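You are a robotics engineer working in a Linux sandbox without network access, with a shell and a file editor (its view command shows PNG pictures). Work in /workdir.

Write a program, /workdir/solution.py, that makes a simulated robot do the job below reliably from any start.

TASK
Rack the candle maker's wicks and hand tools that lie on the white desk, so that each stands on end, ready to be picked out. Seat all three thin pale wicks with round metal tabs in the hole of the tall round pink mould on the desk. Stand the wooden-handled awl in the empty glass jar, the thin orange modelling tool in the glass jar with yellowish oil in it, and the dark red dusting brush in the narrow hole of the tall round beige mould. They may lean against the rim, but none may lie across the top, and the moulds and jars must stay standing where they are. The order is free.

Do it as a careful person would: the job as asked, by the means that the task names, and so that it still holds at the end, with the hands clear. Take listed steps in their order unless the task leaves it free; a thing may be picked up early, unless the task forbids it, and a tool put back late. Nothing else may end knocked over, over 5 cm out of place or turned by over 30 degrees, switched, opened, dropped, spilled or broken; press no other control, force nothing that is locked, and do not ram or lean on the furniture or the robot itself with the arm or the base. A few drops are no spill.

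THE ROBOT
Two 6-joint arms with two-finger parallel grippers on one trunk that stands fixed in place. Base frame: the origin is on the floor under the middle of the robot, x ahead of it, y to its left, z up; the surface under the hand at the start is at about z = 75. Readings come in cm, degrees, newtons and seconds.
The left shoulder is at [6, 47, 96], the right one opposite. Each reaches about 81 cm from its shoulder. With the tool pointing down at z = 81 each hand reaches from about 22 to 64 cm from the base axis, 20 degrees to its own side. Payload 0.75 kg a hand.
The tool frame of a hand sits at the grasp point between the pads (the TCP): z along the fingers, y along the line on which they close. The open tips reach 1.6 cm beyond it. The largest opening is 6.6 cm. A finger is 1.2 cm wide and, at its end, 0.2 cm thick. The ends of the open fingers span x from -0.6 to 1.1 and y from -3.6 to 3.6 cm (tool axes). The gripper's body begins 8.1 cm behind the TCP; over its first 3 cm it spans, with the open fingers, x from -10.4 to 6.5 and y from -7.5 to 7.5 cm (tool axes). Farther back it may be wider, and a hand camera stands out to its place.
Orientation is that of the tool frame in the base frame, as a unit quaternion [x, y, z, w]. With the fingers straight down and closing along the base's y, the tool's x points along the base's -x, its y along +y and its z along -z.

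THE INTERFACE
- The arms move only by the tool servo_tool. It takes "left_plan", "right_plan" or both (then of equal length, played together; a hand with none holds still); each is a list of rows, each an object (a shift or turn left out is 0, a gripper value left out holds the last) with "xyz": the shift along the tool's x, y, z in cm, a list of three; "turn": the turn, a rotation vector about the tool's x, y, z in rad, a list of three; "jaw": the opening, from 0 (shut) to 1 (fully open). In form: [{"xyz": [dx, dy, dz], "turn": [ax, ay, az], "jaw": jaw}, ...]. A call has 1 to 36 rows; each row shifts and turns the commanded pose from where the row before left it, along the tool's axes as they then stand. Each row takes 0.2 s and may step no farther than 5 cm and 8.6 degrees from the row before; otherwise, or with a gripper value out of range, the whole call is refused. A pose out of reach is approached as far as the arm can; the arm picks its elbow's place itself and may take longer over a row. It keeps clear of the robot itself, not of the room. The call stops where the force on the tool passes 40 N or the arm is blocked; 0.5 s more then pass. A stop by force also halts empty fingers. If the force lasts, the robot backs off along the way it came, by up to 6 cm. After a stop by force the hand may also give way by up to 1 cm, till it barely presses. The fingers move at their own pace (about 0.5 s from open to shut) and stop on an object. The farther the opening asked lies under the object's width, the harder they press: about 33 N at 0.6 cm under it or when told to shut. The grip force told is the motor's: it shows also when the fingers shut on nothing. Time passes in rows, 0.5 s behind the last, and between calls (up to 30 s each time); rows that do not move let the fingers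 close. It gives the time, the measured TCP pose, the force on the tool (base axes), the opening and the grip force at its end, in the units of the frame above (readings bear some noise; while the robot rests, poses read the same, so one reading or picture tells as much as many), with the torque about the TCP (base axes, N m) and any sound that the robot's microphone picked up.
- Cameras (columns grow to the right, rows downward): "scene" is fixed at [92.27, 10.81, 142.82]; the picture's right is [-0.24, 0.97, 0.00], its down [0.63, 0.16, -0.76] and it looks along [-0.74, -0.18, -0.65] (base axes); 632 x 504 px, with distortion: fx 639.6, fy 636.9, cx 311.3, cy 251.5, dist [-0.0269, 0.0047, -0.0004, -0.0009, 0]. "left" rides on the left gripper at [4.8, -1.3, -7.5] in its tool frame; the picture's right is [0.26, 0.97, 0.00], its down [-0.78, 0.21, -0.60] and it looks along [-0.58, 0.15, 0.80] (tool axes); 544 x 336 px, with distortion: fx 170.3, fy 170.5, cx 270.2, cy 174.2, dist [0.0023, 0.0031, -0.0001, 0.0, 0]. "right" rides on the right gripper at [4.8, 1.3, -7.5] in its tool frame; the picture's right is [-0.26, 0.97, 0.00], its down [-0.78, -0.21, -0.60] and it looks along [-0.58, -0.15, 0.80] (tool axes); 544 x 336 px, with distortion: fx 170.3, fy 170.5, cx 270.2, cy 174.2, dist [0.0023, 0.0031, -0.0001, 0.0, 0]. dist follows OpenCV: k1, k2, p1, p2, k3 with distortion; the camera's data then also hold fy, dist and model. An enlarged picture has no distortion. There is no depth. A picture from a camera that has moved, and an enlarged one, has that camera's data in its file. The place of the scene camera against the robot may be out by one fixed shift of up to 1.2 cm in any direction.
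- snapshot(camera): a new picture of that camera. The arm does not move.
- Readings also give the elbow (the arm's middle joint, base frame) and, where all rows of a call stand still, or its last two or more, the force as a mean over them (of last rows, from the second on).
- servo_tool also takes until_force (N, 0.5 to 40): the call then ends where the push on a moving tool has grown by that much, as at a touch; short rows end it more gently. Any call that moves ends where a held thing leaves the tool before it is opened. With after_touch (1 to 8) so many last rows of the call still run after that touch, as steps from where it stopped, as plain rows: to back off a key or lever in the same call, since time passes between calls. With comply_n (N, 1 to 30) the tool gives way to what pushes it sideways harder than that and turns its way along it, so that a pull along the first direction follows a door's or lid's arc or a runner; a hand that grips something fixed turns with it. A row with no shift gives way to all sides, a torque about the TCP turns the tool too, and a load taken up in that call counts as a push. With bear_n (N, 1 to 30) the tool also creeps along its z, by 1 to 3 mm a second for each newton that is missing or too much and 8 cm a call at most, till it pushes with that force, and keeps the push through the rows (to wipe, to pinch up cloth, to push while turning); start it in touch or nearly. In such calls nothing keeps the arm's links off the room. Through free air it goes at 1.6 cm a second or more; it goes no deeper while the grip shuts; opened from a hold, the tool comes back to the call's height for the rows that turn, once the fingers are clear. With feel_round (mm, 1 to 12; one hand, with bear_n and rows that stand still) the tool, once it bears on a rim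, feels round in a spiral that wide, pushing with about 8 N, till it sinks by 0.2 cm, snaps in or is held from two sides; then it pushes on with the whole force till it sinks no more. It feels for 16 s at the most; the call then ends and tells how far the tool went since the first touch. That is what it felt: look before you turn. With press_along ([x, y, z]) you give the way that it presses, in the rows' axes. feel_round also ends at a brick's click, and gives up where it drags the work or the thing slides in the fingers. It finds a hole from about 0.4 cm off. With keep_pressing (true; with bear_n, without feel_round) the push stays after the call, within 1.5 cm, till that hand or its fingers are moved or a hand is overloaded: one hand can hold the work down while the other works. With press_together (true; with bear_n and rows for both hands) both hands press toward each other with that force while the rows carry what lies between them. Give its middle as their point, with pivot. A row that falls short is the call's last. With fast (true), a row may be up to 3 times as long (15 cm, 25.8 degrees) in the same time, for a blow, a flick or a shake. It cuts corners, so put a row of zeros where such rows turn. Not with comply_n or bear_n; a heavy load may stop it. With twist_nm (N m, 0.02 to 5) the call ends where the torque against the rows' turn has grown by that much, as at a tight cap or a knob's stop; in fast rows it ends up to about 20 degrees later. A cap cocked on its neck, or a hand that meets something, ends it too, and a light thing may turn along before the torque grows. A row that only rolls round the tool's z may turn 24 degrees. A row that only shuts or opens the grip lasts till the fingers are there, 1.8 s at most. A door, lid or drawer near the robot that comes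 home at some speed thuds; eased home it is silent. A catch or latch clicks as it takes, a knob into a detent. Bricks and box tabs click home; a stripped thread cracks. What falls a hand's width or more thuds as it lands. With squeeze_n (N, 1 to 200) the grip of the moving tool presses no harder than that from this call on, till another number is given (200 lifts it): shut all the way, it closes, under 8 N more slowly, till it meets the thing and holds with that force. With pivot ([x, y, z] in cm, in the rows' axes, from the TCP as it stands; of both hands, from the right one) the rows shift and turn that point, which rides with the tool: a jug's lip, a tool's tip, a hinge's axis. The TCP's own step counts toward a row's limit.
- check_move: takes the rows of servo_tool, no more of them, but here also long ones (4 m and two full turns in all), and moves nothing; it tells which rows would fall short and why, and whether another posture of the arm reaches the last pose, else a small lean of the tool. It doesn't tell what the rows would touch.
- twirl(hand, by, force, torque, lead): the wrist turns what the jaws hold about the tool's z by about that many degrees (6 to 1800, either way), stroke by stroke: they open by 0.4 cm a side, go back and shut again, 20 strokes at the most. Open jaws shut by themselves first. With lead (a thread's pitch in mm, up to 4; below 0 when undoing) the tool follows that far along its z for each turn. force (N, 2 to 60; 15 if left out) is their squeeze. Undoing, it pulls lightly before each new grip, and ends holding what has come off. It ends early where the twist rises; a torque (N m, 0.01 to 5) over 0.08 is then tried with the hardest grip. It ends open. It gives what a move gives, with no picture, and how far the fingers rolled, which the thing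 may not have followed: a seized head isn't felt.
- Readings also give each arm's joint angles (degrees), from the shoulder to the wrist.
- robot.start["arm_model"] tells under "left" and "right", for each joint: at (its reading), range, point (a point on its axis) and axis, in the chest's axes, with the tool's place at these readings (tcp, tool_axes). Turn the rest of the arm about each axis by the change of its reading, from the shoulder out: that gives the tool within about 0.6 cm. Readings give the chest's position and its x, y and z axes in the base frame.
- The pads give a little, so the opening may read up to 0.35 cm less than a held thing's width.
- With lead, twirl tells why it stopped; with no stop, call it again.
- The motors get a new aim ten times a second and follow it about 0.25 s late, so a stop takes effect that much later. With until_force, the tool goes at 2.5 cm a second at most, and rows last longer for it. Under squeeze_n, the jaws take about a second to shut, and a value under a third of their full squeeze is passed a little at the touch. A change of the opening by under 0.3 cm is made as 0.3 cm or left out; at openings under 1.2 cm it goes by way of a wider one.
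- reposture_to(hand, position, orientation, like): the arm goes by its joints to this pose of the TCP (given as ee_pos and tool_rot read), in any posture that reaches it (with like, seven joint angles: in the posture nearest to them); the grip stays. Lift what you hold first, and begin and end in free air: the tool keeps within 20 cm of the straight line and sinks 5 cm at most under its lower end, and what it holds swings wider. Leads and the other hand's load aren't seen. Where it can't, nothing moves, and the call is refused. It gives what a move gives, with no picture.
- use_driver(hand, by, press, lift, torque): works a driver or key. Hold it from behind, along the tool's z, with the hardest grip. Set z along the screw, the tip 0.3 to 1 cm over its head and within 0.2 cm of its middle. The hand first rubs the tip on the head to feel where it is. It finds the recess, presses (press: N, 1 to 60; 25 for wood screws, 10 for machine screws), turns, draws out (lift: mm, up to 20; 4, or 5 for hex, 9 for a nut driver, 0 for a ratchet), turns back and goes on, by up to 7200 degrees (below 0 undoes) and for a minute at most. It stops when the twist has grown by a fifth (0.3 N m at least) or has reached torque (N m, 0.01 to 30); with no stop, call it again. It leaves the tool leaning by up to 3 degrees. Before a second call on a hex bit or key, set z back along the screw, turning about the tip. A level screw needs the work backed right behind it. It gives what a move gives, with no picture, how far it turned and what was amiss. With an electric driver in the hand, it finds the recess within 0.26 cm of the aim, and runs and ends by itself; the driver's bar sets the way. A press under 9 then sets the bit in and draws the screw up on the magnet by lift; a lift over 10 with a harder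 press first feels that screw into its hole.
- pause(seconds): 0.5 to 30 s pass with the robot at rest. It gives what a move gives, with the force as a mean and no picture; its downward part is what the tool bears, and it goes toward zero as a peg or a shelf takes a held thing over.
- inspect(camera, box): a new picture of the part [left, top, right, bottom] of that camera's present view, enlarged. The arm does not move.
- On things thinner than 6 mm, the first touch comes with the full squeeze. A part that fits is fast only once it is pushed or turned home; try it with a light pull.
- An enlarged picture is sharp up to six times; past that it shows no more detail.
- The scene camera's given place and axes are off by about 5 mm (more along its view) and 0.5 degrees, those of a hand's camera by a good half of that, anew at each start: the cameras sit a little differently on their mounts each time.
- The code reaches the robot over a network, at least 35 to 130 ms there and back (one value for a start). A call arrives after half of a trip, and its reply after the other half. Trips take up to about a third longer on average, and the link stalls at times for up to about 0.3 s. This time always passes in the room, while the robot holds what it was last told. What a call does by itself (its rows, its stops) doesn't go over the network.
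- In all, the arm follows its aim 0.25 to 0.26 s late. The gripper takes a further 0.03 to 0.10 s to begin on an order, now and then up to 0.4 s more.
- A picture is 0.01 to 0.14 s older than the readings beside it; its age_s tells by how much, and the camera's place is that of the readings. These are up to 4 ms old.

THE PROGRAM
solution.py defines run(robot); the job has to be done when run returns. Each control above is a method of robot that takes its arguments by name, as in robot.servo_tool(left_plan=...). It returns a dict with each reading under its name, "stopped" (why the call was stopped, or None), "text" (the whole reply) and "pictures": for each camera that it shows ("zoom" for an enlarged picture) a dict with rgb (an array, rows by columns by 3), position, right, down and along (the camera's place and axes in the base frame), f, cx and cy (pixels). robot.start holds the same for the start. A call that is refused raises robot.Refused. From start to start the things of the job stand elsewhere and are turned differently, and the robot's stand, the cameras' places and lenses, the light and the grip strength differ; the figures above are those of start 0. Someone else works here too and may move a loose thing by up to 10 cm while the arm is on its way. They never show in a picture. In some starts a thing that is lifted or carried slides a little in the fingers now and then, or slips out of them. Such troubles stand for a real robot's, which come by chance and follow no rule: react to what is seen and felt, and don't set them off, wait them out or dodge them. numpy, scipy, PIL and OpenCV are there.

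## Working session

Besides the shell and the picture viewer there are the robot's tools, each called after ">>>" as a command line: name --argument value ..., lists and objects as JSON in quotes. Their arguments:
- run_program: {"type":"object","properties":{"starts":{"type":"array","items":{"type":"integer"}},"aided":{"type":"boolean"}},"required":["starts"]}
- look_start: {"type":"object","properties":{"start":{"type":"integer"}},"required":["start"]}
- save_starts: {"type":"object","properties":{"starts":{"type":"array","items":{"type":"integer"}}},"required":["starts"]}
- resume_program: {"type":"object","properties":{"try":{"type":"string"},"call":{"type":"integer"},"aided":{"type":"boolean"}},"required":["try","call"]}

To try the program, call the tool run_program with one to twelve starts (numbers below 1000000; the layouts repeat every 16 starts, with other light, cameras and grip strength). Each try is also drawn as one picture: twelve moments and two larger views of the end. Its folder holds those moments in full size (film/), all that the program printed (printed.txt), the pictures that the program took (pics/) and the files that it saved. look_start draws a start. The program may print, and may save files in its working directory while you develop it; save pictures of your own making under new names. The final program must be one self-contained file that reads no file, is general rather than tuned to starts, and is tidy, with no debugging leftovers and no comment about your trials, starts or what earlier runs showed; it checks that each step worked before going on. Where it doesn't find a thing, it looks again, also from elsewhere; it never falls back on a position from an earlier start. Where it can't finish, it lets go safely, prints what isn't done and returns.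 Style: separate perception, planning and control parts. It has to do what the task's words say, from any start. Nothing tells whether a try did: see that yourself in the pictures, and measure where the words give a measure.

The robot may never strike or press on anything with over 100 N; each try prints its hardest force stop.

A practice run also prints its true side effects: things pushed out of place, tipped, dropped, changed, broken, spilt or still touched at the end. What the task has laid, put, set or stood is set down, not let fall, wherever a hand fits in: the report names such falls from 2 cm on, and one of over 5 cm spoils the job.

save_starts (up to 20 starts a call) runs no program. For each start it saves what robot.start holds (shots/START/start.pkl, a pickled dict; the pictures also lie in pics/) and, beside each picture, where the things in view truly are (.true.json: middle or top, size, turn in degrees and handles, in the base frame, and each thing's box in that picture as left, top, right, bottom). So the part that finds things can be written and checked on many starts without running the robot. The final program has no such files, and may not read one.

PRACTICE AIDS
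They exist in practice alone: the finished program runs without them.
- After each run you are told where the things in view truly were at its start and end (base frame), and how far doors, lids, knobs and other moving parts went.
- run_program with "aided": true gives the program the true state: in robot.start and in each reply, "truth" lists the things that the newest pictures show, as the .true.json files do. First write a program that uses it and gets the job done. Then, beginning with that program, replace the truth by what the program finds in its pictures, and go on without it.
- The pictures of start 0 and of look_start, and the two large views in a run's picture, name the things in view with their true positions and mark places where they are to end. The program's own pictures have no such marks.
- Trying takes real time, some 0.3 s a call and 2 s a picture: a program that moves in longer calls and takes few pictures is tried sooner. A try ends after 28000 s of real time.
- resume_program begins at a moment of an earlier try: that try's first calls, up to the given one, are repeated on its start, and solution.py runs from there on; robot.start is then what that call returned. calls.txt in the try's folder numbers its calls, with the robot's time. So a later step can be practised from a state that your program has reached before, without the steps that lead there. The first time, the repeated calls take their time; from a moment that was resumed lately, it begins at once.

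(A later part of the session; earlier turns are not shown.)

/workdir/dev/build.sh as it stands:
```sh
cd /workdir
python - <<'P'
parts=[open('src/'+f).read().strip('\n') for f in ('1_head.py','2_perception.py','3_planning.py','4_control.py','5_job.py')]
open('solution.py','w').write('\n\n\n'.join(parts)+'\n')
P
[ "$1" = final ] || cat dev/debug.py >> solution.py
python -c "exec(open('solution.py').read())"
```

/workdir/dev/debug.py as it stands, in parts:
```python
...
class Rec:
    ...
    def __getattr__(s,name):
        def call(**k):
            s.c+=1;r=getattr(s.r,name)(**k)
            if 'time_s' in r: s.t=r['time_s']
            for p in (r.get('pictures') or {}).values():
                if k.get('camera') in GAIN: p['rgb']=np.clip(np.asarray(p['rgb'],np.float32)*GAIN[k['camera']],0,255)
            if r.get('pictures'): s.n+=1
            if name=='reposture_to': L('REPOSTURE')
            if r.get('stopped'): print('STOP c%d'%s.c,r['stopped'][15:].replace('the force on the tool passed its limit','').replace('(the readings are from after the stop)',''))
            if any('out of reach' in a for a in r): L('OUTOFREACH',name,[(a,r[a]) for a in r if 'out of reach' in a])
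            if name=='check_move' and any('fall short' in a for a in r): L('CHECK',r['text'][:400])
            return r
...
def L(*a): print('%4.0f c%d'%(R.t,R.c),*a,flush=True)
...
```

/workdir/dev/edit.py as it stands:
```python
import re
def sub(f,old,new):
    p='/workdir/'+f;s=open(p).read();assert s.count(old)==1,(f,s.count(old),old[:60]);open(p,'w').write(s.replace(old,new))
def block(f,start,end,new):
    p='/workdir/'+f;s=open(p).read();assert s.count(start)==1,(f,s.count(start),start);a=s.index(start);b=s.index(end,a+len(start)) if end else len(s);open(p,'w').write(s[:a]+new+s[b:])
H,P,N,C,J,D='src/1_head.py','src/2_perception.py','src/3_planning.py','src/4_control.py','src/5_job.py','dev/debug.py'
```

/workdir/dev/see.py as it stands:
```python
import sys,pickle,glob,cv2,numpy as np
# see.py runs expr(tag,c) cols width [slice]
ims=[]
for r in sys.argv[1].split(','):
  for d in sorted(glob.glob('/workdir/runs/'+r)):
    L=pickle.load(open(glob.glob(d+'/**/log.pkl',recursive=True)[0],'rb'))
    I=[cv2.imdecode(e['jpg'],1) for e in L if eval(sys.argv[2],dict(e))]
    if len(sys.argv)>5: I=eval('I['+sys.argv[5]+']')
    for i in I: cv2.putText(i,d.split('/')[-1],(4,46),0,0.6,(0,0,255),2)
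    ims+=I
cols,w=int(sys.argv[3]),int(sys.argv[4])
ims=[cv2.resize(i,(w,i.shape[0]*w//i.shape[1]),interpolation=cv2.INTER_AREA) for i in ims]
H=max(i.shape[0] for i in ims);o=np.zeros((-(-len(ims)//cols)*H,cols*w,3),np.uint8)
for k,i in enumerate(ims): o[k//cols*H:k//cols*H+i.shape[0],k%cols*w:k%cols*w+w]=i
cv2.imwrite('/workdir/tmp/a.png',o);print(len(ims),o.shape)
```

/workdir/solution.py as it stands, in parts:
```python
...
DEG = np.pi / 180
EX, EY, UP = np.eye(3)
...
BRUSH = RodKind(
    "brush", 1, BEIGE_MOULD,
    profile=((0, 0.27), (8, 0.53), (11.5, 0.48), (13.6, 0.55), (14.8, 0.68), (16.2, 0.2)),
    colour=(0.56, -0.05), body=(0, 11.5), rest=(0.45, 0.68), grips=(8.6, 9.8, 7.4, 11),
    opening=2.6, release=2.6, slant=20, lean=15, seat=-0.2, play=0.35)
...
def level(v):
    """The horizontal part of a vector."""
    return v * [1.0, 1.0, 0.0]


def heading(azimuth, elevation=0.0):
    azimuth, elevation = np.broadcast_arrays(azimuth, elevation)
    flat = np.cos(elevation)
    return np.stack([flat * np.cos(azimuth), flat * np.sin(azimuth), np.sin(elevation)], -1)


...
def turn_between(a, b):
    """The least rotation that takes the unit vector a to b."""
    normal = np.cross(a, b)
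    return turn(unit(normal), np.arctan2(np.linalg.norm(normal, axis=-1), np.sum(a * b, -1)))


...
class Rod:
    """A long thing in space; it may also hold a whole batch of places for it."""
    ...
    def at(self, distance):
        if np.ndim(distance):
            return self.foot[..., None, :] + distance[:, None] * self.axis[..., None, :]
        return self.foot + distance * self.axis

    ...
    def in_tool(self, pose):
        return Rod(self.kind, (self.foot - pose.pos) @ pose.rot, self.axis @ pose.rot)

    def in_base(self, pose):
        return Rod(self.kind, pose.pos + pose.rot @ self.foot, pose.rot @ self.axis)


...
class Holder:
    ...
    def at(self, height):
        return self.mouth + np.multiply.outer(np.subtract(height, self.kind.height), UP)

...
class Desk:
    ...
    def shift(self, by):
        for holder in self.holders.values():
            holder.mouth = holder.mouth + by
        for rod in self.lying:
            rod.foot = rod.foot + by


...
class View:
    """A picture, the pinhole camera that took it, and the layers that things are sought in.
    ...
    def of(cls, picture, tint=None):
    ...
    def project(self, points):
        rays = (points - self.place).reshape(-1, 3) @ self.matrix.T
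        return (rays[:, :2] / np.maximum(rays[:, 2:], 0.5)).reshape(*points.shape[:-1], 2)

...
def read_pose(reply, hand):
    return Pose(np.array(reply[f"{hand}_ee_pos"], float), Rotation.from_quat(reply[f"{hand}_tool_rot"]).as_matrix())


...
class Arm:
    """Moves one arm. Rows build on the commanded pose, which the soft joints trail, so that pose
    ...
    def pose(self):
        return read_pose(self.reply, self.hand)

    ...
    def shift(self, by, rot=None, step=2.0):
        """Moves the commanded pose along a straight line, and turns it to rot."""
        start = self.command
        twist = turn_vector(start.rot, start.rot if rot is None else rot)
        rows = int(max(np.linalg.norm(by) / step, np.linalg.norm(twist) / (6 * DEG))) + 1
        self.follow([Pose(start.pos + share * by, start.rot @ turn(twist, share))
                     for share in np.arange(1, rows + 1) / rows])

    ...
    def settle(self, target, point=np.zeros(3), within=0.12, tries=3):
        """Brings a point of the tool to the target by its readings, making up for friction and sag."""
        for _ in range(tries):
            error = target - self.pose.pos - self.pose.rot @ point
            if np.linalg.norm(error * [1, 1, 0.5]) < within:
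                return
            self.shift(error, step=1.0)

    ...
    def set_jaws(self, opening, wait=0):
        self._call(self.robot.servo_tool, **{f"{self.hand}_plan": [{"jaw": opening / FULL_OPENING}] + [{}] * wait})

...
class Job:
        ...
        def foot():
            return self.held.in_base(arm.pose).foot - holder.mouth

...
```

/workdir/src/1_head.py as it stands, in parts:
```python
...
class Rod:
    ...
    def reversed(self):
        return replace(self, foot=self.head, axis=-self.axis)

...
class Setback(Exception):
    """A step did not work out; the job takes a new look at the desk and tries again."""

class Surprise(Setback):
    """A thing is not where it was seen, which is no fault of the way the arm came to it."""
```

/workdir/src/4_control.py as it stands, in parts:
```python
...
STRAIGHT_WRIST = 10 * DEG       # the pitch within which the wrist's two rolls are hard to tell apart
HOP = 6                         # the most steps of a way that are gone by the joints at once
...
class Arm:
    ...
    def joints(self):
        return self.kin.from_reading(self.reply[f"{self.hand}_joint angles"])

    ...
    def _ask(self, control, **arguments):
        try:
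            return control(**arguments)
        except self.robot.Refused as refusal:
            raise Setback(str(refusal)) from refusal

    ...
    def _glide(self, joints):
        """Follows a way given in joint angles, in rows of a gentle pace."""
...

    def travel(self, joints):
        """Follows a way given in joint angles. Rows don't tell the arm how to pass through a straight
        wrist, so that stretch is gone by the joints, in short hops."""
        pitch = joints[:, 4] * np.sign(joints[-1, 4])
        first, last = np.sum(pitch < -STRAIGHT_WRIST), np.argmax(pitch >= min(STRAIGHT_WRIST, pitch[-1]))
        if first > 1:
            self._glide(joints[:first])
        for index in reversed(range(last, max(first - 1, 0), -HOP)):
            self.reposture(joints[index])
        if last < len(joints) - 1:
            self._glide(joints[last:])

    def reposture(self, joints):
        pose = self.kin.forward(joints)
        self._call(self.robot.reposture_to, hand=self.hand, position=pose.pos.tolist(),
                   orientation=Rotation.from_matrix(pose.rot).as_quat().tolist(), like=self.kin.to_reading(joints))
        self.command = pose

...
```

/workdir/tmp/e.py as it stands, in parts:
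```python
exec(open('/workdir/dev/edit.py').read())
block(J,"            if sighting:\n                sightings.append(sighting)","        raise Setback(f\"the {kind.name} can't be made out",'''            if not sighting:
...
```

```bash
cd /workdir; python - <<'E'
exec(open('/workdir/dev/edit.py').read())
block(C,"    def travel(self, joints):","    def reposture(self, joints):",'''    def travel(self, joints):
        """Follows a way given in joint angles. Rows don't tell the arm how to pass through a straight
        wrist, so that stretch is gone by the joints, in short hops, as far as the robot will."""
        pitch = joints[:, 4] * np.sign(joints[-1, 4])
        reached = max(np.sum(pitch < -STRAIGHT_WRIST) - 1, 0)
        through = np.argmax(pitch >= min(STRAIGHT_WRIST, pitch[-1]))
        if reached:
            self._glide(joints[:reached + 1])
        with contextlib.suppress(Refusal):
            for index in reversed(range(through, reached, -HOP)):
                self.reposture(joints[index])
                reached = index
        if reached < len(joints) - 1:
            self._glide(joints[reached:])

''')
sub(C,"raise Setback(str(refusal)) from refusal","raise Refusal(str(refusal)) from refusal")
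sub(H,'''class Surprise(Setback):''','''class Refusal(Setback):
    """The robot turned a call down, and nothing has moved."""


class Surprise(Setback):''')
sub(D,"            s.c+=1;r=getattr(s.r,name)(**k)\n","""            s.c+=1
            try: r=getattr(s.r,name)(**k)
            except s.Refused as e: L('REFUSED',name,np.array(k.get('like',0)),np.array(k.get('position',0)),e);raise
""")
E
sh dev/build.sh; python dev/see.py 060_start713 "427<=c<=454 and tag=='held'" 4 480
```

```text
7 (764, 1920, 3)
```

View /workdir/tmp/a.png

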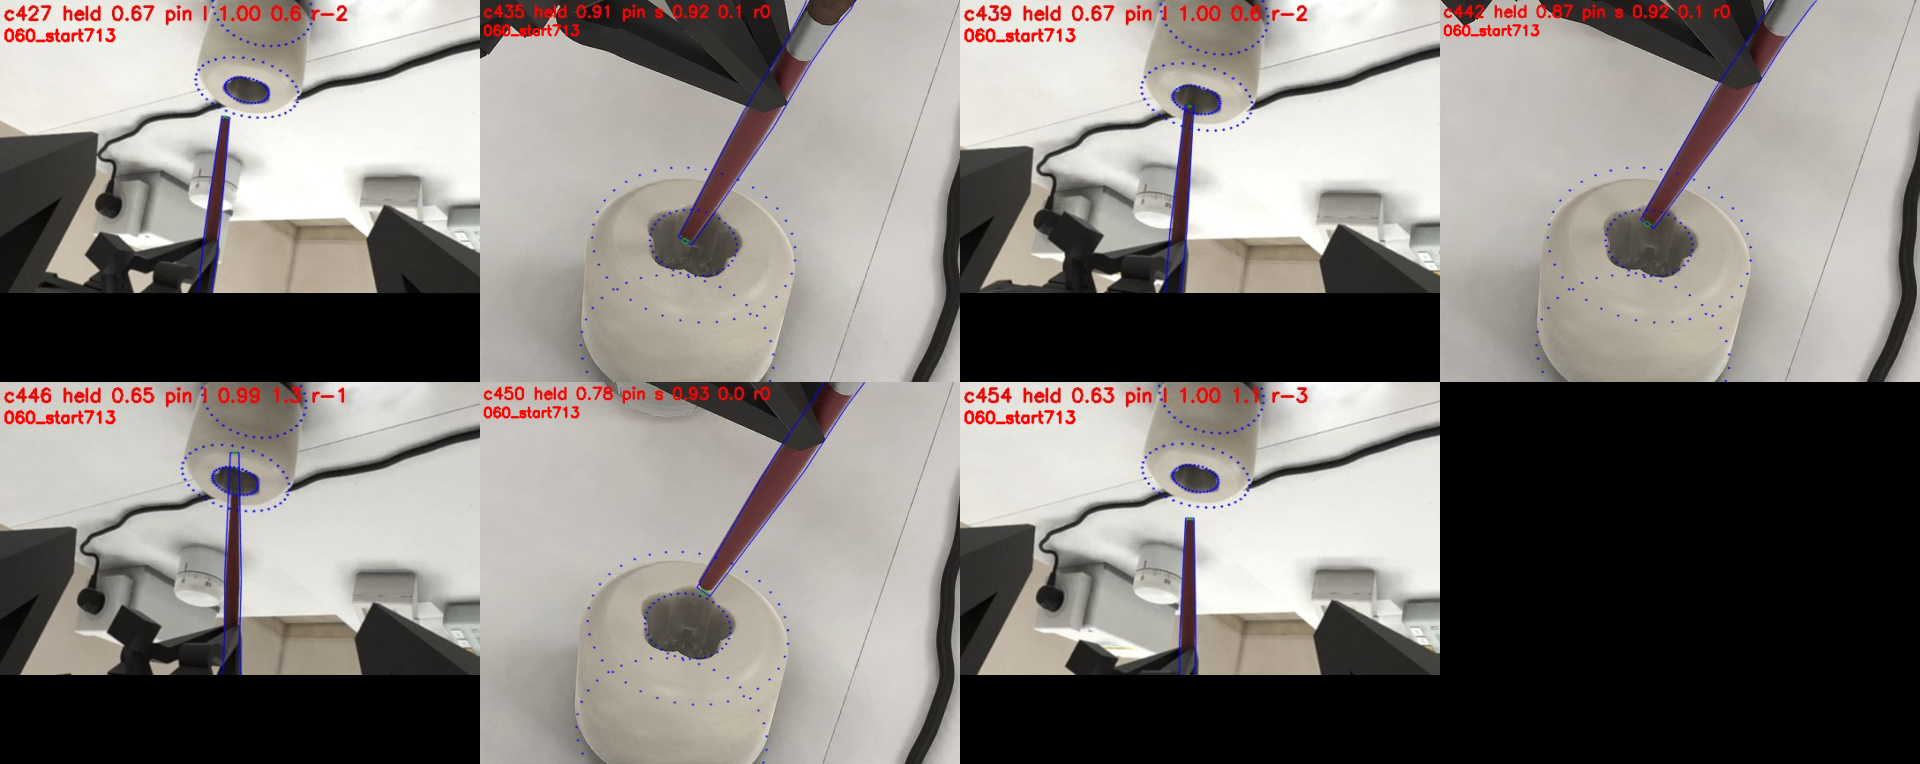

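>>> run_program --starts '[713,301]'

```text
start 713: the program ran to its end; ended at 748 s after 1198 calls; force stops 0; side effects: none; picture: runs/061_start713/film.png
truly, at the start (base frame, cm): tabbed wick middle [27.0, 20.0, 75.3], turned -90.0 degrees; tall pink tulip mould middle [40.6, 23.8, 78.0], turned -111.0 degrees; tabbed wick middle [37.0, 12.0, 75.4], turned -90.0 degrees; tabbed wick middle [27.0, 28.0, 75.3], turned -90.0 degrees; wooden awl middle [28.8, 5.8, 75.7], turned -171.0 degrees; empty candle jar middle [44.0, -1.0, 78.4], turned -90.0 degrees; orange modelling tool middle [30.5, -8.0, 75.5], turned -173.0 degrees; empty candle jar middle [51.5, 12.1, 78.4], turned 102.0 degrees; dusting brush middle [35.3, -36.3, 75.6], turned -32.0 degrees; tall rosebud mould middle [50.1, -19.4, 78.0], turned 167.0 degrees; warming plate cord middle [59.9, -24.0, 75.7]; warming plate middle [68.8, 26.3, 80.4], turned -88.0 degrees
truly, at the end (base frame, cm): tabbed wick middle [40.0, 23.8, 82.0], turned 40.0 degrees; tall pink tulip mould middle [40.6, 23.8, 78.0], turned -111.0 degrees; tabbed wick middle [41.3, 23.6, 82.0], turned -179.0 degrees; tabbed wick middle [41.2, 25.5, 82.0], turned -37.0 degrees; wooden awl middle [45.5, -1.4, 81.2], turned 172.0 degrees; empty candle jar middle [44.0, -1.0, 78.4], turned -90.0 degrees; orange modelling tool middle [54.2, 12.1, 82.4], turned -2.0 degrees; empty candle jar middle [51.5, 12.1, 78.4], turned 102.0 degrees; dusting brush middle [58.9, -20.5, 78.8], turned -17.0 degrees; tall rosebud mould middle [50.1, -19.4, 78.0], turned 167.0 degrees; small weighing cup middle [16.5, 67.5, 77.3], turned -90.0 degrees
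truly, parts that move: fan button slides from 0 (shut) to 2 (open) mm: -0 at the start, -0 to -0 on the way, -0 at the end; fan rotor turns from 0 (shut) to 360 (open) degrees: 0 at the start, 0 to 0 on the way, 0 at the end; dial turns from 0 (shut) to 355 (open) degrees: 0 at the start, 0 to 0 on the way, 0 at the end; wick case lid turns from 0 (shut) to 125 (open) degrees: -0 at the start, -0 to -0 on the way, -0 at the end; warming plate minus key slides from 0 (shut) to 2 (open) mm: -0 at the start, -0 to -0 on the way, -0 at the end; warming plate plus key slides from 0 (shut) to 2 (open) mm: -0 at the start, -0 to -0 on the way, -0 at the end; red warming plate switch turns from -10 (shut) to 10 (open) degrees: -10 at the start, -10 to -10 on the way, -10 at the end
Trying again: the wick is not where it was seen
Trying again: the wick can't be made out over the pink mould
Not done: 1 brush not seen standing in the beige mould.

start 301: the program ran to its end; ended at 617 s after 777 calls; force stops 0; side effects: none; picture: runs/061_start301/film.png
truly, at the start (base frame, cm): tabbed wick middle [27.0, 20.0, 75.3], turned -90.0 degrees; tall pink tulip mould middle [41.9, 22.3, 78.0], turned 168.0 degrees; tabbed wick middle [37.0, 12.0, 75.4], turned -90.0 degrees; tabbed wick middle [27.0, 28.0, 75.3], turned -90.0 degrees; wooden awl middle [28.8, 4.8, 75.7], turned 39.0 degrees; empty candle jar middle [51.4, -1.3, 78.4], turned 7.0 degrees; orange modelling tool middle [33.1, -11.1, 75.5], turned -73.0 degrees; empty candle jar middle [53.2, 9.5, 78.4], turned 85.0 degrees; dusting brush middle [44.6, -28.2, 75.6], turned 38.0 degrees; tall rosebud mould middle [47.6, -16.9, 78.0], turned -92.0 degrees; warming plate middle [68.8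, 26.3, 80.4], turned -88.0 degrees
truly, at the end (base frame, cm): tabbed wick middle [41.9, 23.0, 82.0], turned -148.0 degrees; tall pink tulip mould middle [41.9, 22.3, 78.0], turned 168.0 degrees; tabbed wick middle [42.2, 21.6, 82.0], turned -94.0 degrees; tabbed wick middle [43.3, 22.5, 82.0], turned -6.0 degrees; wooden awl middle [52.8, -1.8, 81.2], turned 161.0 degrees; empty candle jar middle [51.4, -1.3, 78.4], turned 7.0 degrees; orange modelling tool middle [55.9, 9.7, 82.4], turned -177.0 degrees; empty candle jar middle [53.2, 9.5, 78.4], turned 85.0 degrees; dusting brush middle [52.2, -16.3, 84.7], turned 7.0 degrees; tall rosebud mould middle [47.6, -16.9, 78.0], turned -92.0 degrees; warming plate cord middle [59.9, -24.0, 75.7]
truly, parts that move: fan button slides from 0 (shut) to 2 (open) mm: -0 at the start, -0 to -0 on the way, -0 at the end; fan rotor turns from 0 (shut) to 360 (open) degrees: 0 at the start, 0 to 0 on the way, 0 at the end; wick case lid turns from 0 (shut) to 125 (open) degrees: -0 at the start, -0 to -0 on the way, -0 at the end; dial turns from 0 (shut) to 355 (open) degrees: 0 at the start, 0 to 0 on the way, 0 at the end
Trying again: the brush is not where it was seen
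Trying again: the brush does not come to rest over the hole
Trying again: the brush does not come to rest over the hole
Trying again: the wick is not where it was seen
Trying again: the pink mould is no longer seen in its place
All wicks and tools stand in their holders.
```

```bash
cd /workdir; for s in 713 301; do grep -v " nb \|close\|ease\|  tab " runs/061_start$s/out.txt | awk '$0~"RACK"{p=($0~"RACK brush")} p' | cut -c1-150 | head -48; done; grep -h REFUSED runs/061_*/out.txt | cut -c1-160 | head
```

```text
 287 c373 RACK brush [ 32.82 -35.86  75.53] 0.5 right [ 8.6  1.  18.   0. ] [ 13.  12. 123.  15.  59.  36.]
 305 c394   feel True [ 0.02 -0.06 -0.17]
 306 c395   jaws 2.6 -> 0.86
 308 c396   seating 0.0 [ 42.  20. 107.  98. -34. -72.] [-0.2 -0.  -2.6] away [-0.94  0.    0.33]
 312 c399 REPOSTURE
 314 c403     held 0.88 [-0.03 -1.4  -1.99] pin s 0.84 0.1 r0
 318 c410     held 0.67 [ 0.29  0.55 -0.92] pin l 0.99 0.7 r-2
 318 c410   measured rough [-0.35 -2.28  0.78] doubt 0.20 mis 0.6 tilt 16.8 
 324 c415     held 0.89 [-0.22  0.07 -0.39] pin s 0.94 0.1 r0
 324 c419     held 0.63 [ 0.07 -0.09  0.32] pin l 0.99 1.2 r-4
 324 c419   measured fine [-0.08 -0.3   0.87] doubt 0.19 mis 0.1 tilt 15.1 
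 336 c432   feel False [-0.04  0.02 -0.03]
 337 c433   jaws 0.86 -> 2.57
 342 c437 REPOSTURE
 348 c447   standing 0/1 views 2
 355 c454   standing 0/1 views 3
 363 c461   standing 0/1 views 4
 370 c468   standing 0/1 views 5
 376 c482 survey scene p 0.97 [40.7 26.8] b 0.92 [ 50.2 -17.1] j 0.86 [51.6 14.7] e 0.91 [44.1  1.6] | b 0.94 [ 57. -14.] w 0.78 [27. 31.]
 383 c494 survey left p 0.97 [40.7 26.8] b 0.92 [ 50.2 -17.1] j 0.86 [51.6 14.7] e 0.91 [44.1  1.6] | b 0.94 [ 57. -14.] w 0.78 [27. 31.]
 388 c509 survey left p 0.97 [40.7 26.8] b 0.92 [ 50.2 -17.1] j 0.86 [51.6 14.7] e 0.91 [44.1  1.6] | b 0.94 [ 57. -14.] w 0.78 [27. 31.]
 393 c524 survey left p 0.97 [40.7 26.8] b 0.92 [ 50.2 -17.1] j 0.86 [51.6 14.7] e 0.91 [44.1  1.6] | b 0.94 [ 57. -14.] w 0.78 [27. 31.]
 399 c539 survey left p 0.97 [40.7 26.8] b 0.92 [ 50.2 -17.1] j 0.86 [51.6 14.7] e 0.91 [44.1  1.6] | b 0.94 [ 57. -14.] w 0.78 [27. 31.]
 407 c555 survey right p 0.97 [40.7 26.8] b 0.92 [ 50.2 -17.1] j 0.86 [51.6 14.7] e 0.91 [44.1  1.6] | b 0.94 [ 57. -14.] w 0.78 [27. 31.]
 412 c570 survey right p 0.97 [40.7 26.8] b 0.92 [ 50.2 -17.1] j 0.86 [51.6 14.7] e 0.91 [44.1  1.6] | b 0.94 [ 57. -14.] w 0.78 [27. 31.]
 417 c585 survey right p 0.97 [40.7 26.8] b 0.92 [ 50.2 -17.1] j 0.86 [51.6 14.7] e 0.91 [44.1  1.6] | b 0.94 [ 57. -14.] w 0.78 [27. 31.]
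 424 c604 survey right p 0.97 [40.7 26.8] b 0.92 [ 50.2 -17.1] j 0.86 [51.6 14.7] e 0.91 [44.1  1.6] | b 0.94 [ 57. -14.] w 0.78 [27. 31.]
 300 c376 RACK brush [ 40.51 -31.38  75.53] 0.8 right [ 8.6  1.  10.   0. ] [ 26.  23. 103.  -3.  64. -13.]
Trying again: the brush is not where it was seen
 309 c393 survey scene p 0.97 [44.2 24.1] b 0.94 [ 49.8 -15.6] j 0.81 [55.4 11.3] e 0.72 [53.6  0.2] | w 0.74 [29. 30.] b 0.67 [ 43. -30.]
 309 c393 RACK brush [ 43.23 -30.24  75.53] 0.8 right [ 8.6  1.  10.   0. ] [ 26.  28.  95.  -3.  67. -13.]
 326 c412   feel True [0.06 0.13 0.08]
 327 c413   jaws 2.56 -> 0.87
 329 c414   seating 0.0 [  15.   33.  100.   99.   62. -118.] [-0.2 -0.  -2.6] away [-0.2  -0.92  0.33]
 333 c419     held 0.66 [ 2.6   0.35 -0.24] pin s 0.91 0.1 r-0
 338 c426     held 0.70 [ 0.01 -1.18  1.01] pin l 0.95 3.2 r0
 344 c433     held 0.55 [-0.38 -1.36  0.93] pin l 0.92 2.4 r-5
 344 c433   measured rough [ 3.21 -1.94  2.65] doubt 0.39 mis 2.0 tilt 19.0 
 352 c440     held 0.50 [ 0.07 -0.33  0.63] pin s 0.90 0.1 r-0
 352 c444     held 0.72 [ 0.03  0.83 -0.67] pin l 0.87 3.7 r3
 359 c451     held 0.81 [0.19 0.82 0.23] pin l 0.97 3.6 r1
 359 c451   measured fine [-0.08  1.37  2.08] doubt 0.18 mis 0.6 tilt 14.7 
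 363 c456     held 0.88 [-0.17 -0.04  0.39] pin s 0.82 0.2 r0
 363 c460     held 0.83 [ 0.14  0.83 -0.17] pin l 0.92 2.4 r4
 363 c460   measured fine [-0.45  0.34  1.01] doubt 0.21 mis 0.3 tilt 15.8 
 366 c463     held 0.91 [ 0.25 -0.27 -0.06] pin s 0.89 0.0 r0
 366 c467     held 0.83 [-0.13 -0.18 -0.23] pin l 0.94 1.8 r-1
 366 c467   measured fine [ 0.23 -0.41  0.48] doubt 0.20 mis 0.1 tilt 15.2 
Trying again: the brush does not come to rest over the hole
 376 c481 survey scene p 0.97 [40.6 24.7] b 0.94 [ 46.2 -15.1] j 0.81 [51.7 11.9] e 0.70 [50.   0.8] | w 0.72 [25. 30.]
 376 c481   seating 0.0 [ 56.  27. 102. -84.  56. 113.] [-0.2 -0.  -2.6] away [-0.93  0.15  0.33]
 382 c484     held 0.93 [-2.65  0.48 -1.16] pin s 0.92 0.0 r-0
 386 c491     held 0.59 [-0.3  -0.27 -0.2 ] pin l 1.00 2.2 r0
 386 c491   measured rough [-2.92  1.13  2.42] doubt 0.31 mis 0.5 tilt 20.7 
 394 c500     held 0.86 [-0.1  -0.13  0.05] pin s 0.85 0.0 r-0
 394 c504     held 0.59 [-0.3  -0.23 -0.13] pin l 0.96 2.4 r2
 394 c504   measured fine [-0.16 -0.7   0.32] doubt 0.31 mis 0.0 tilt 14.9 
 396 c507     held 0.87 [ 0.2  -0.01 -0.12] pin s 0.89 0.2 r-0
 396 c511     held 0.58 [-0.36 -0.36 -0.22] pin l 0.93 2.5 r-3
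 396 c511   measured fine [ 0.28 -0.72  0.21] doubt 0.29 mis 0.2 tilt 15.1 
 398 c513     held 0.86 [-0.37  0.08 -0.02] pin s 0.87 0.2 r0
 398 c517     held 0.57 [0.36 0.29 0.01] pin l 1.00 3.3 r1
 398 c517   measured fine [-0.48  0.8   1.08] doubt 0.30 mis 0.0 tilt 15.3 
Trying again: the brush does not come to rest over the hole
 406 c531 survey scene p 0.97 [42.5 24.2] b 0.94 [ 48.1 -15.6] j 0.80 [53.7 11.4] e 0.70 [51.9  0.3] | w 0.72 [27. 30.]
 406 c531   seating 0.0 [ 55.  28. 102.  87. -59. -62.] [-0.2 -0.  -2.6] away [-0.93  0.14  0.33]
 413 c534 REPOSTURE
 415 c537     held 0.75 [ 0.28 -0.46  0.68] pin s 0.91 0.0 r0
 419 c544     held 0.57 [ 0.25  0.12 -0.17] pin l 0.99 2.8 r1
 419 c544   measured rough [-0.25 -1.29  2.45] doubt 0.31 mis 0.1 tilt 15.4 
 425 c551     held 0.84 [ 0.14 -0.29 -0.03] pin s 0.90 0.1 r-0
 425 c555     held 0.55 [-0.15 -0.27 -0.06] pin l 0.96 3.1 r-2
 425 c555   measured fine [ 0.21 -0.61  0.56] doubt 0.29 mis 0.1 tilt 14.5 
 427 c558     held 0.86 [ 0.15 -0.12 -0.1 ] pin s 0.87 0.1 r-0
 427 c562     held 0.55 [0.13 0.08 0.01] pin l 0.99 3.7 r-1
```

View /workdir/runs/061_start713/film.png

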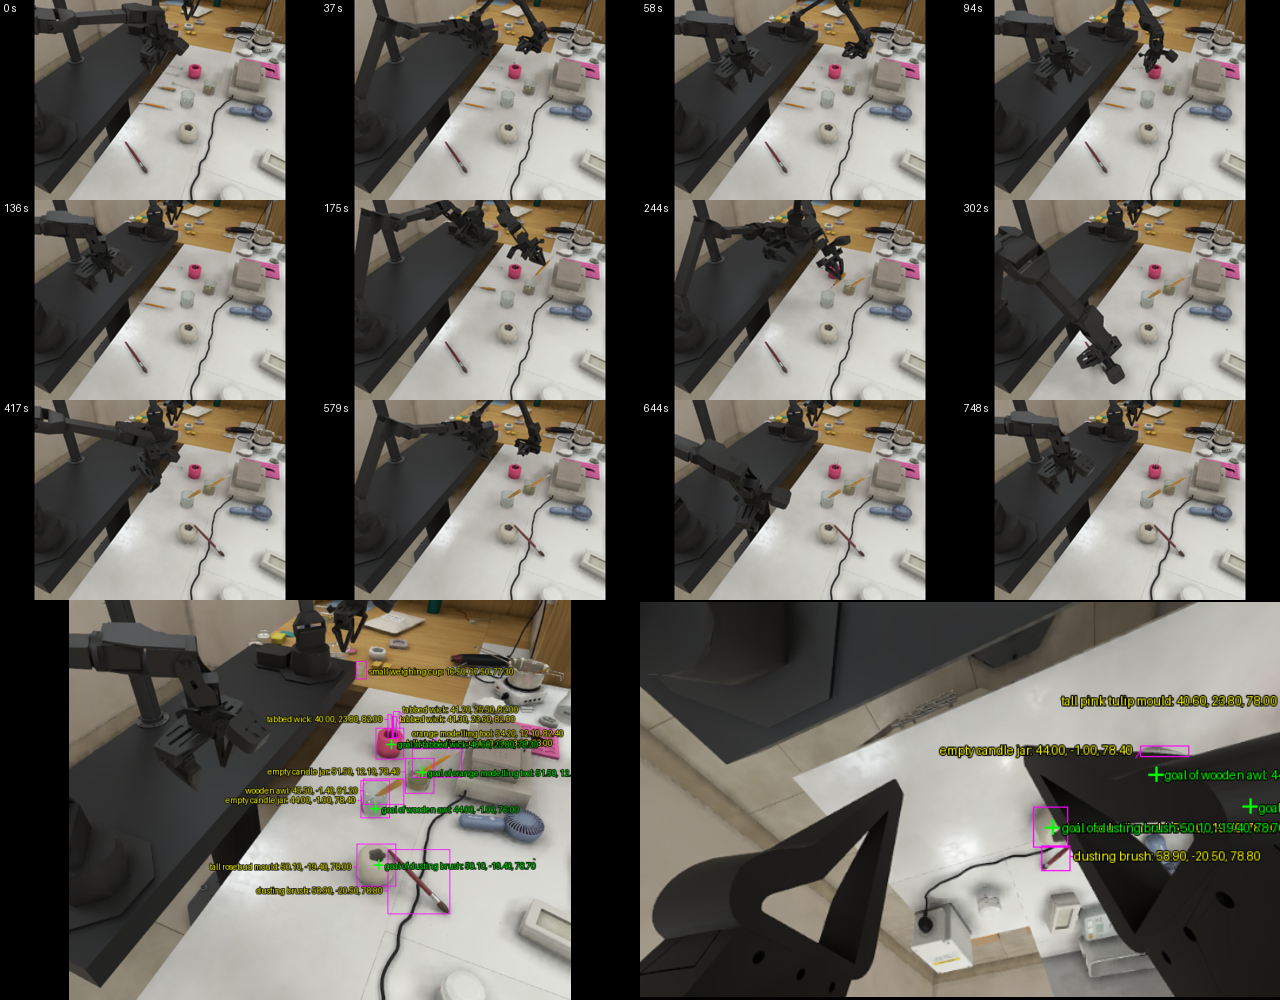

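```bash
cd /workdir; sh dev/build.sh final; cat >> solution.py <<'E'

def run(robot):
    def show(t,pic=True):
        r=robot.snapshot(camera='scene')
        for o in r['truth']:
            if 'brush' in o['name']: print(t,{k:o[k] for k in o if k not in('name','box')})
        v=View.of(r['pictures']['scene']);u=v.project(np.array([[50.1,-19.4,81]]))[0]
        if pic: robot.inspect(camera='scene',box=[int(x) for x in (*(u-[52,50]),*(u+[52,34]))])
    show('before')
    r=robot.servo_tool(right_plan=[{'jaw':2.6/6.6},{},{}]);show('open')
    q=read_pose(r,'right')
    robot.pause(seconds=1.0);show('wait')
E
```

```text
(no output)
```

>>> resume_program --try "061_start713" --call 432 --aided true

```text
start 713: the program ran to its end; ended at 339 s after 8 calls; force stops 0; side effects: none; picture: runs/062_start713/film.png
truly, at the start (base frame, cm): tabbed wick middle [27.0, 20.0, 75.3], turned -90.0 degrees; tall pink tulip mould middle [40.6, 23.8, 78.0], turned -111.0 degrees; tabbed wick middle [37.0, 12.0, 75.4], turned -90.0 degrees; tabbed wick middle [27.0, 28.0, 75.3], turned -90.0 degrees; wooden awl middle [28.8, 5.8, 75.7], turned -171.0 degrees; empty candle jar middle [44.0, -1.0, 78.4], turned -90.0 degrees; orange modelling tool middle [30.5, -8.0, 75.5], turned -173.0 degrees; empty candle jar middle [51.5, 12.1, 78.4], turned 102.0 degrees; dusting brush middle [35.3, -36.3, 75.6], turned -32.0 degrees; tall rosebud mould middle [50.1, -19.4, 78.0], turned 167.0 degrees; warming plate cord middle [59.9, -24.0, 75.7]; warming plate middle [68.8, 26.3, 80.4], turned -88.0 degrees
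truly, at the end (base frame, cm): tabbed wick middle [40.0, 23.8, 82.0], turned 40.0 degrees; tall pink tulip mould middle [40.6, 23.8, 78.0], turned -111.0 degrees; tabbed wick middle [41.2, 23.7, 82.0], turned 180.0 degrees; tabbed wick middle [27.0, 28.0, 75.3], turned -90.0 degrees; wooden awl middle [45.5, -1.4, 81.2], turned 172.0 degrees; empty candle jar middle [44.0, -1.0, 78.4], turned -90.0 degrees; orange modelling tool middle [54.2, 12.1, 82.4], turned -2.0 degrees; empty candle jar middle [51.5, 12.1, 78.4], turned 102.0 degrees; dusting brush middle [54.0, -20.3, 84.8], turned -13.0 degrees; tall rosebud mould middle [50.1, -19.4, 78.0], turned 167.0 degrees; warming plate cord middle [59.9, -24.0, 75.7]; dial middle [70.0, -39.0, 79.8], turned to 0.0 degrees (shut 0.0, open 355.0); kitchen timer middle [70.0, -39.0, 76.7], turned -90.0 degrees; fan button middle [70.4, 4.1, 77.9], slid to -0.0 (shut 0.0, open 0.2); blue hand fan middle [72.5, 4.7, 76.8], turned -74.0 degrees; wick case lid middle [86.8, -20.5, 78.5], turned to -0.0 degrees (shut 0.0, open 125.0)
truly, parts that move: fan button slides from 0 (shut) to 2 (open) mm: -0 at the start, -0 to -0 on the way, -0 at the end; fan rotor turns from 0 (shut) to 360 (open) degrees: 0 at the start, 0 to 0 on the way, 0 at the end; dial turns from 0 (shut) to 355 (open) degrees: 0 at the start, 0 to 0 on the way, 0 at the end; wick case lid turns from 0 (shut) to 125 (open) degrees: -0 at the start, -0 to -0 on the way, -0 at the end
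before {'centre': [52.0, -19.8, 86.3], 'size': [16.2, 1.4, 1.4], 'yaw': -13.0, 'tilt': 75, 'foot_top_z': [78.3, 94.3]}
open {'centre': [54.0, -20.3, 84.8], 'size': [16.2, 1.4, 1.4], 'yaw': -13.0, 'tilt': 50, 'foot_top_z': [78.1, 91.4]}
wait {'centre': [54.0, -20.3, 84.8], 'size': [16.2, 1.4, 1.4], 'yaw': -13.0, 'tilt': 50, 'foot_top_z': [78.1, 91.4]}
```

```bash
cd /workdir; sed -n 431,442p runs/061_start713/calls.txt | tr '\n' ';'; sh dev/build.sh final; cat >> solution.py <<'E'

def run(robot):
    r=robot.snapshot(camera='scene')
    for o in r['truth']:
        if 'brush' in o['name']: print({k:o[k] for k in o if k not in('name','box')})
    print(robot.start.get('right_ee_pos'),robot.start.get('right_joint angles'))
    v=View.of(r['pictures']['scene']);u=v.project(np.array([[50.1,-19.4,81]]))[0]
    robot.inspect(camera='scene',box=[int(x) for x in (*(u-[100,130]),*(u+[100,50]))])
E
```

```text
431 335.0 s servo_tool;432 335.8 s servo_tool;433 337.1 s servo_tool;434 339.1 s servo_tool;435 339.1 s check_move;436 340.5 s servo_tool;437 341.7 s reposture_to;438 341.7 s check_move;439 344.1 s servo_tool;440 344.1 s inspect;441 346.2 s servo_tool;442 346.3 s check_move;
```

>>> resume_program --try "061_start713" --call 433 --aided true

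```text
start 713: the program ran to its end; ended at 337 s after 2 calls; force stops 0; side effects: none; picture: runs/063_start713/film.png
truly, at the start (base frame, cm): tabbed wick middle [27.0, 20.0, 75.3], turned -90.0 degrees; tall pink tulip mould middle [40.6, 23.8, 78.0], turned -111.0 degrees; tabbed wick middle [37.0, 12.0, 75.4], turned -90.0 degrees; tabbed wick middle [27.0, 28.0, 75.3], turned -90.0 degrees; wooden awl middle [28.8, 5.8, 75.7], turned -171.0 degrees; empty candle jar middle [44.0, -1.0, 78.4], turned -90.0 degrees; orange modelling tool middle [30.5, -8.0, 75.5], turned -173.0 degrees; empty candle jar middle [51.5, 12.1, 78.4], turned 102.0 degrees; dusting brush middle [35.3, -36.3, 75.6], turned -32.0 degrees; tall rosebud mould middle [50.1, -19.4, 78.0], turned 167.0 degrees; warming plate cord middle [59.9, -24.0, 75.7]; warming plate middle [68.8, 26.3, 80.4], turned -88.0 degrees
truly, at the end (base frame, cm): tabbed wick middle [40.0, 23.8, 82.0], turned 40.0 degrees; tall pink tulip mould middle [40.6, 23.8, 78.0], turned -111.0 degrees; tabbed wick middle [41.2, 23.7, 82.0], turned 180.0 degrees; tabbed wick middle [27.0, 28.0, 75.3], turned -90.0 degrees; wooden awl middle [45.5, -1.4, 81.2], turned 172.0 degrees; empty candle jar middle [44.0, -1.0, 78.4], turned -90.0 degrees; orange modelling tool middle [54.2, 12.1, 82.4], turned -2.0 degrees; empty candle jar middle [51.5, 12.1, 78.4], turned 102.0 degrees; dusting brush middle [58.9, -20.5, 78.8], turned -17.0 degrees; tall rosebud mould middle [50.1, -19.4, 78.0], turned 167.0 degrees; warming plate cord middle [59.9, -24.0, 75.7]; dial middle [70.0, -39.0, 79.8], turned to 0.0 degrees (shut 0.0, open 355.0); kitchen timer middle [70.0, -39.0, 76.7], turned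 -90.0 degrees; fan button middle [70.4, 4.1, 77.9], slid to -0.0 (shut 0.0, open 0.2); blue hand fan middle [72.5, 4.7, 76.8], turned -74.0 degrees; wick case lid middle [86.8, -20.5, 78.5], turned to -0.0 degrees (shut 0.0, open 125.0)
truly, parts that move: dial turns from 0 (shut) to 355 (open) degrees: 0 at the start, 0 to 0 on the way, 0 at the end; fan button slides from 0 (shut) to 2 (open) mm: -0 at the start, -0 to -0 on the way, -0 at the end; wick case lid turns from 0 (shut) to 125 (open) degrees: -0 at the start, -0 to -0 on the way, -0 at the end
{'centre': [58.9, -20.5, 78.8], 'size': [16.2, 1.4, 1.4], 'yaw': -17.0, 'tilt': 42, 'foot_top_z': [74.4, 83.1]}
[51.38, -17.4, 88.78] [46.5, 27.9, 0.0, 104.3, 92.2, -38.9, -66.2]
```

```bash
cd /workdir; cat > dev/rig.py <<'E'

def run(robot):
    np.set_printoptions(precision=2,suppress=True)
    rng=np.random.default_rng(SEED)
    arm=Arm.__new__(Arm);arm.robot,arm.hand,arm.reply=robot,'right',robot.start;arm.command=arm.pose
    def state():
        T=robot.snapshot(camera='scene')['truth']
        b=[o for o in T if 'brush' in o['name']][0];m=[o for o in T if 'rosebud' in o['name']][0]
        mouth=np.r_[m['centre'][:2],81.0];c=np.array(b['centre'],float);a=heading(b['yaw']*DEG,b['tilt']*DEG)
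        if level(a)@(c-mouth)<0: a=a*[-1,-1,1]
        return Rod(BRUSH,c-8.1*a,a),mouth
    def carry(a,b,step=1.0):
        R=turn_between(a.axis,b.axis);p=arm.pose.pos
        goal=b.foot+R@(p-a.foot)
        arm.shift(goal-p,R@arm.command.rot,step);arm.settle(goal,tries=2)
    rod,mouth=state();held=rod.in_tool(arm.pose);m0=mouth
    for k in range(N):
        lean,seat,z=CASES[k%len(CASES)]
        way=rng.uniform(-50,50)*DEG
        want=Rod(BRUSH,mouth+seat*heading(way)+z*UP,heading(way,(90-lean)*DEG))
        if k:
            mid=Rod(BRUSH,mouth-2.0*UP-0.3*heading(way),heading(way,72*DEG));carry(rod,mid);rod,_=state()
        carry(rod,want);rod,mouth=state()
        arm.set_jaws(2.6,wait=2);end,mouth=state();c=end.at(8.1)-mouth
        print('L%d w%3.0f lean %.0f foot %.2f %.2f -> off %.2f lean %.0f z %.2f m %.1f'%(lean,way/DEG,np.arccos(rod.axis[2])/DEG,(rod.foot-mouth)@heading(way),rod.foot[2]-81,np.hypot(*c[:2]),np.arccos(end.axis[2])/DEG,end.foot[2]-81,np.linalg.norm(mouth-m0)),flush=True)
        if c[2]<2: print('FLIP');return
        carry(held.in_base(arm.pose),end);arm.set_jaws(0,wait=1)
        if not arm.holding: print('missed');return
        rod,mouth=state()
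E
sh dev/build.sh final; echo "SEED,N,CASES=1,24,[(15,-0.2,-2.6),(30,-0.9,-2.6),(15,-0.2,-3.0)]" >> solution.py; cat dev/rig.py >> solution.py
```

```text
(no output)
```

>>> resume_program --try "061_start713" --call 432 --aided true

```text
start 713: the program ran to its end; ended at 355 s after 24 calls; force stops 0; side effects: none; picture: runs/064_start713/film.png
truly, at the start (base frame, cm): tabbed wick middle [27.0, 20.0, 75.3], turned -90.0 degrees; tall pink tulip mould middle [40.6, 23.8, 78.0], turned -111.0 degrees; tabbed wick middle [37.0, 12.0, 75.4], turned -90.0 degrees; tabbed wick middle [27.0, 28.0, 75.3], turned -90.0 degrees; wooden awl middle [28.8, 5.8, 75.7], turned -171.0 degrees; empty candle jar middle [44.0, -1.0, 78.4], turned -90.0 degrees; orange modelling tool middle [30.5, -8.0, 75.5], turned -173.0 degrees; empty candle jar middle [51.5, 12.1, 78.4], turned 102.0 degrees; dusting brush middle [35.3, -36.3, 75.6], turned -32.0 degrees; tall rosebud mould middle [50.1, -19.4, 78.0], turned 167.0 degrees; warming plate cord middle [59.9, -24.0, 75.7]; warming plate middle [68.8, 26.3, 80.4], turned -88.0 degrees
truly, at the end (base frame, cm): tabbed wick middle [40.0, 23.8, 82.0], turned 40.0 degrees; tall pink tulip mould middle [40.6, 23.8, 78.0], turned -111.0 degrees; tabbed wick middle [41.2, 23.7, 82.0], turned 180.0 degrees; tabbed wick middle [27.0, 28.0, 75.3], turned -90.0 degrees; wooden awl middle [45.5, -1.4, 81.2], turned 172.0 degrees; empty candle jar middle [44.0, -1.0, 78.4], turned -90.0 degrees; orange modelling tool middle [54.2, 12.1, 82.4], turned -2.0 degrees; empty candle jar middle [51.5, 12.1, 78.4], turned 102.0 degrees; dusting brush middle [52.6, -15.8, 84.2], turned 30.0 degrees;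 tall rosebud mould middle [47.9, -19.0, 78.0], turned 155.0 degrees; warming plate cord middle [59.9, -24.0, 75.7]; fan button middle [70.4, 4.1, 77.9], slid to -0.0 (shut 0.0, open 0.2); dial middle [70.0, -39.0, 79.8], turned to 0.0 degrees (shut 0.0, open 355.0); blue hand fan middle [72.5, 4.7, 76.8], turned -74.0 degrees; kitchen timer middle [70.0, -39.0, 76.7], turned -90.0 degrees; fan rotor middle [77.3, 6.1, 76.8], turned to 0.0 degrees (shut 0.0, open 360.0)
truly, parts that move: dial turns from 0 (shut) to 355 (open) degrees: 0 at the start, 0 to 0 on the way, 0 at the end; fan button slides from 0 (shut) to 2 (open) mm: -0 at the start, -0 to -0 on the way, -0 at the end; wick case lid turns from 0 (shut) to 125 (open) degrees: -0 at the start, -0 to -0 on the way, -0 at the end; fan rotor turns from 0 (shut) to 360 (open) degrees: 0 at the start, 0 to 0 on the way, 0 at the end
L15 w  1 lean 14 foot -0.16 -2.66 -> off 3.91 lean 37 z -2.67 m 0.0
L30 w 45 lean 7 foot 4.40 -4.44 -> off 5.38 lean 7 z -4.44 m 2.2
missed
```

View /workdir/runs/064_start713/film.png

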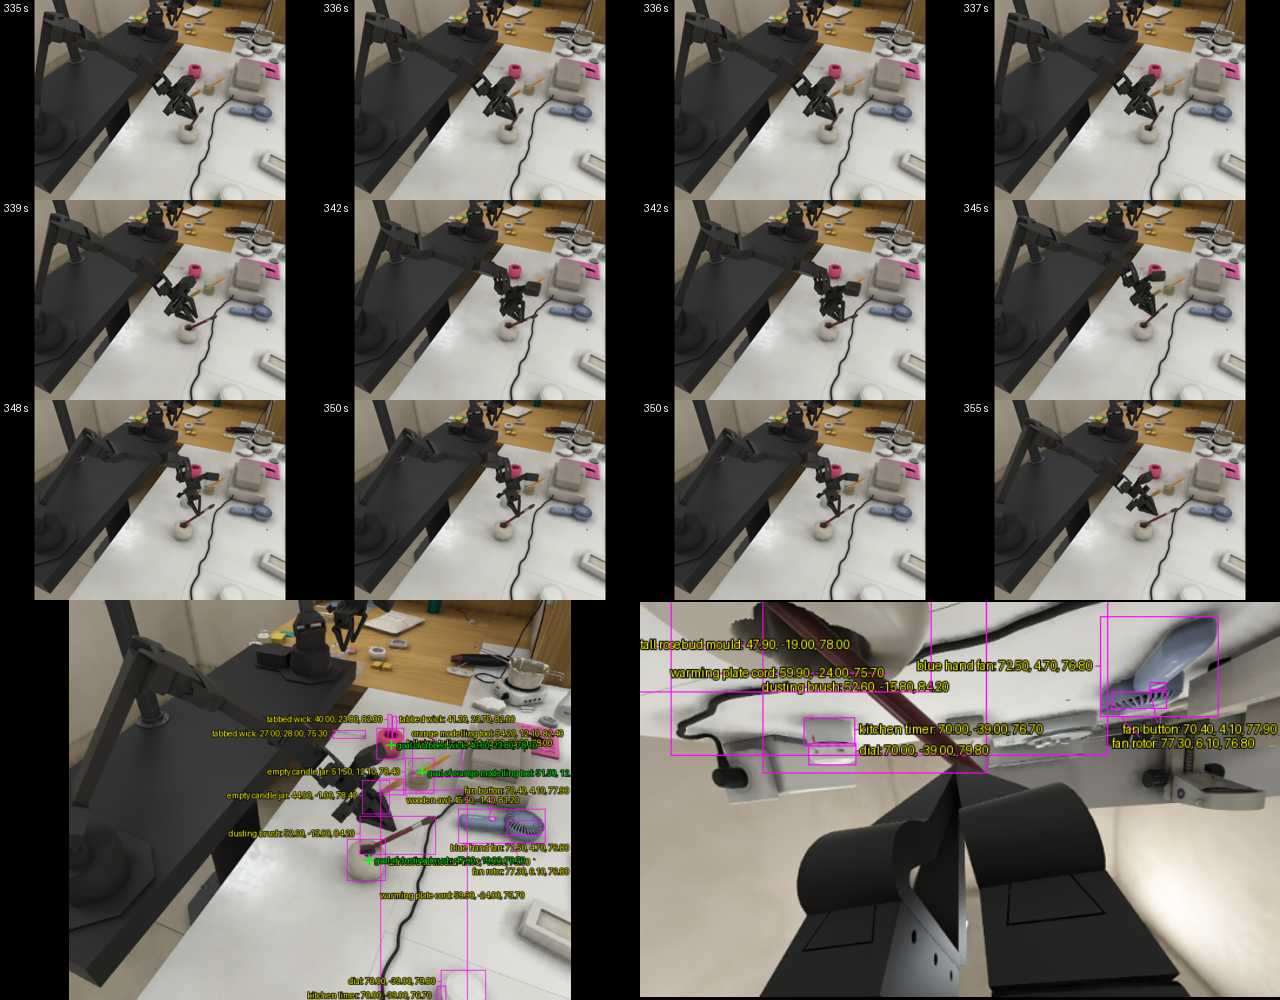

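```bash
cd /workdir; tail -26 runs/064_start713/calls.txt | tr '\n' ';'; python - <<'E'
import cv2,glob,numpy as np
F=sorted(glob.glob('/workdir/runs/064_start713/pics/*scene.png'));print(F)
I=[cv2.resize(cv2.imread(f)[170:380,130:340],None,fx=1.6,fy=1.6) for f in F];cv2.imwrite('/workdir/tmp/a.png',np.hstack(I))
E
```

```text
431 335.0 s servo_tool;432 335.8 s servo_tool;433 335.8 s snapshot;434 336.6 s servo_tool;435 337.4 s servo_tool;436 337.4 s snapshot;437 338.8 s servo_tool;438 338.8 s snapshot;439 340.3 s servo_tool;440 341.1 s servo_tool;441 342.2 s servo_tool;442 342.2 s snapshot;443 343.8 s servo_tool;444 344.6 s servo_tool;445 345.3 s servo_tool;446 345.4 s snapshot;447 346.7 s servo_tool;448 347.7 s servo_tool;449 348.4 s servo_tool;450 348.5 s snapshot;451 349.8 s servo_tool;452 349.9 s snapshot;453 351.8 s servo_tool;454 352.8 s servo_tool;455 353.5 s servo_tool;456 354.7 s servo_tool;['/workdir/runs/064_start713/pics/472_scene.png', '/workdir/runs/064_start713/pics/475_scene.png', '/workdir/runs/064_start713/pics/477_scene.png', '/workdir/runs/064_start713/pics/481_scene.png', '/workdir/runs/064_start713/pics/485_scene.png', '/workdir/runs/064_start713/pics/489_scene.png', '/workdir/runs/064_start713/pics/491_scene.png']
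```

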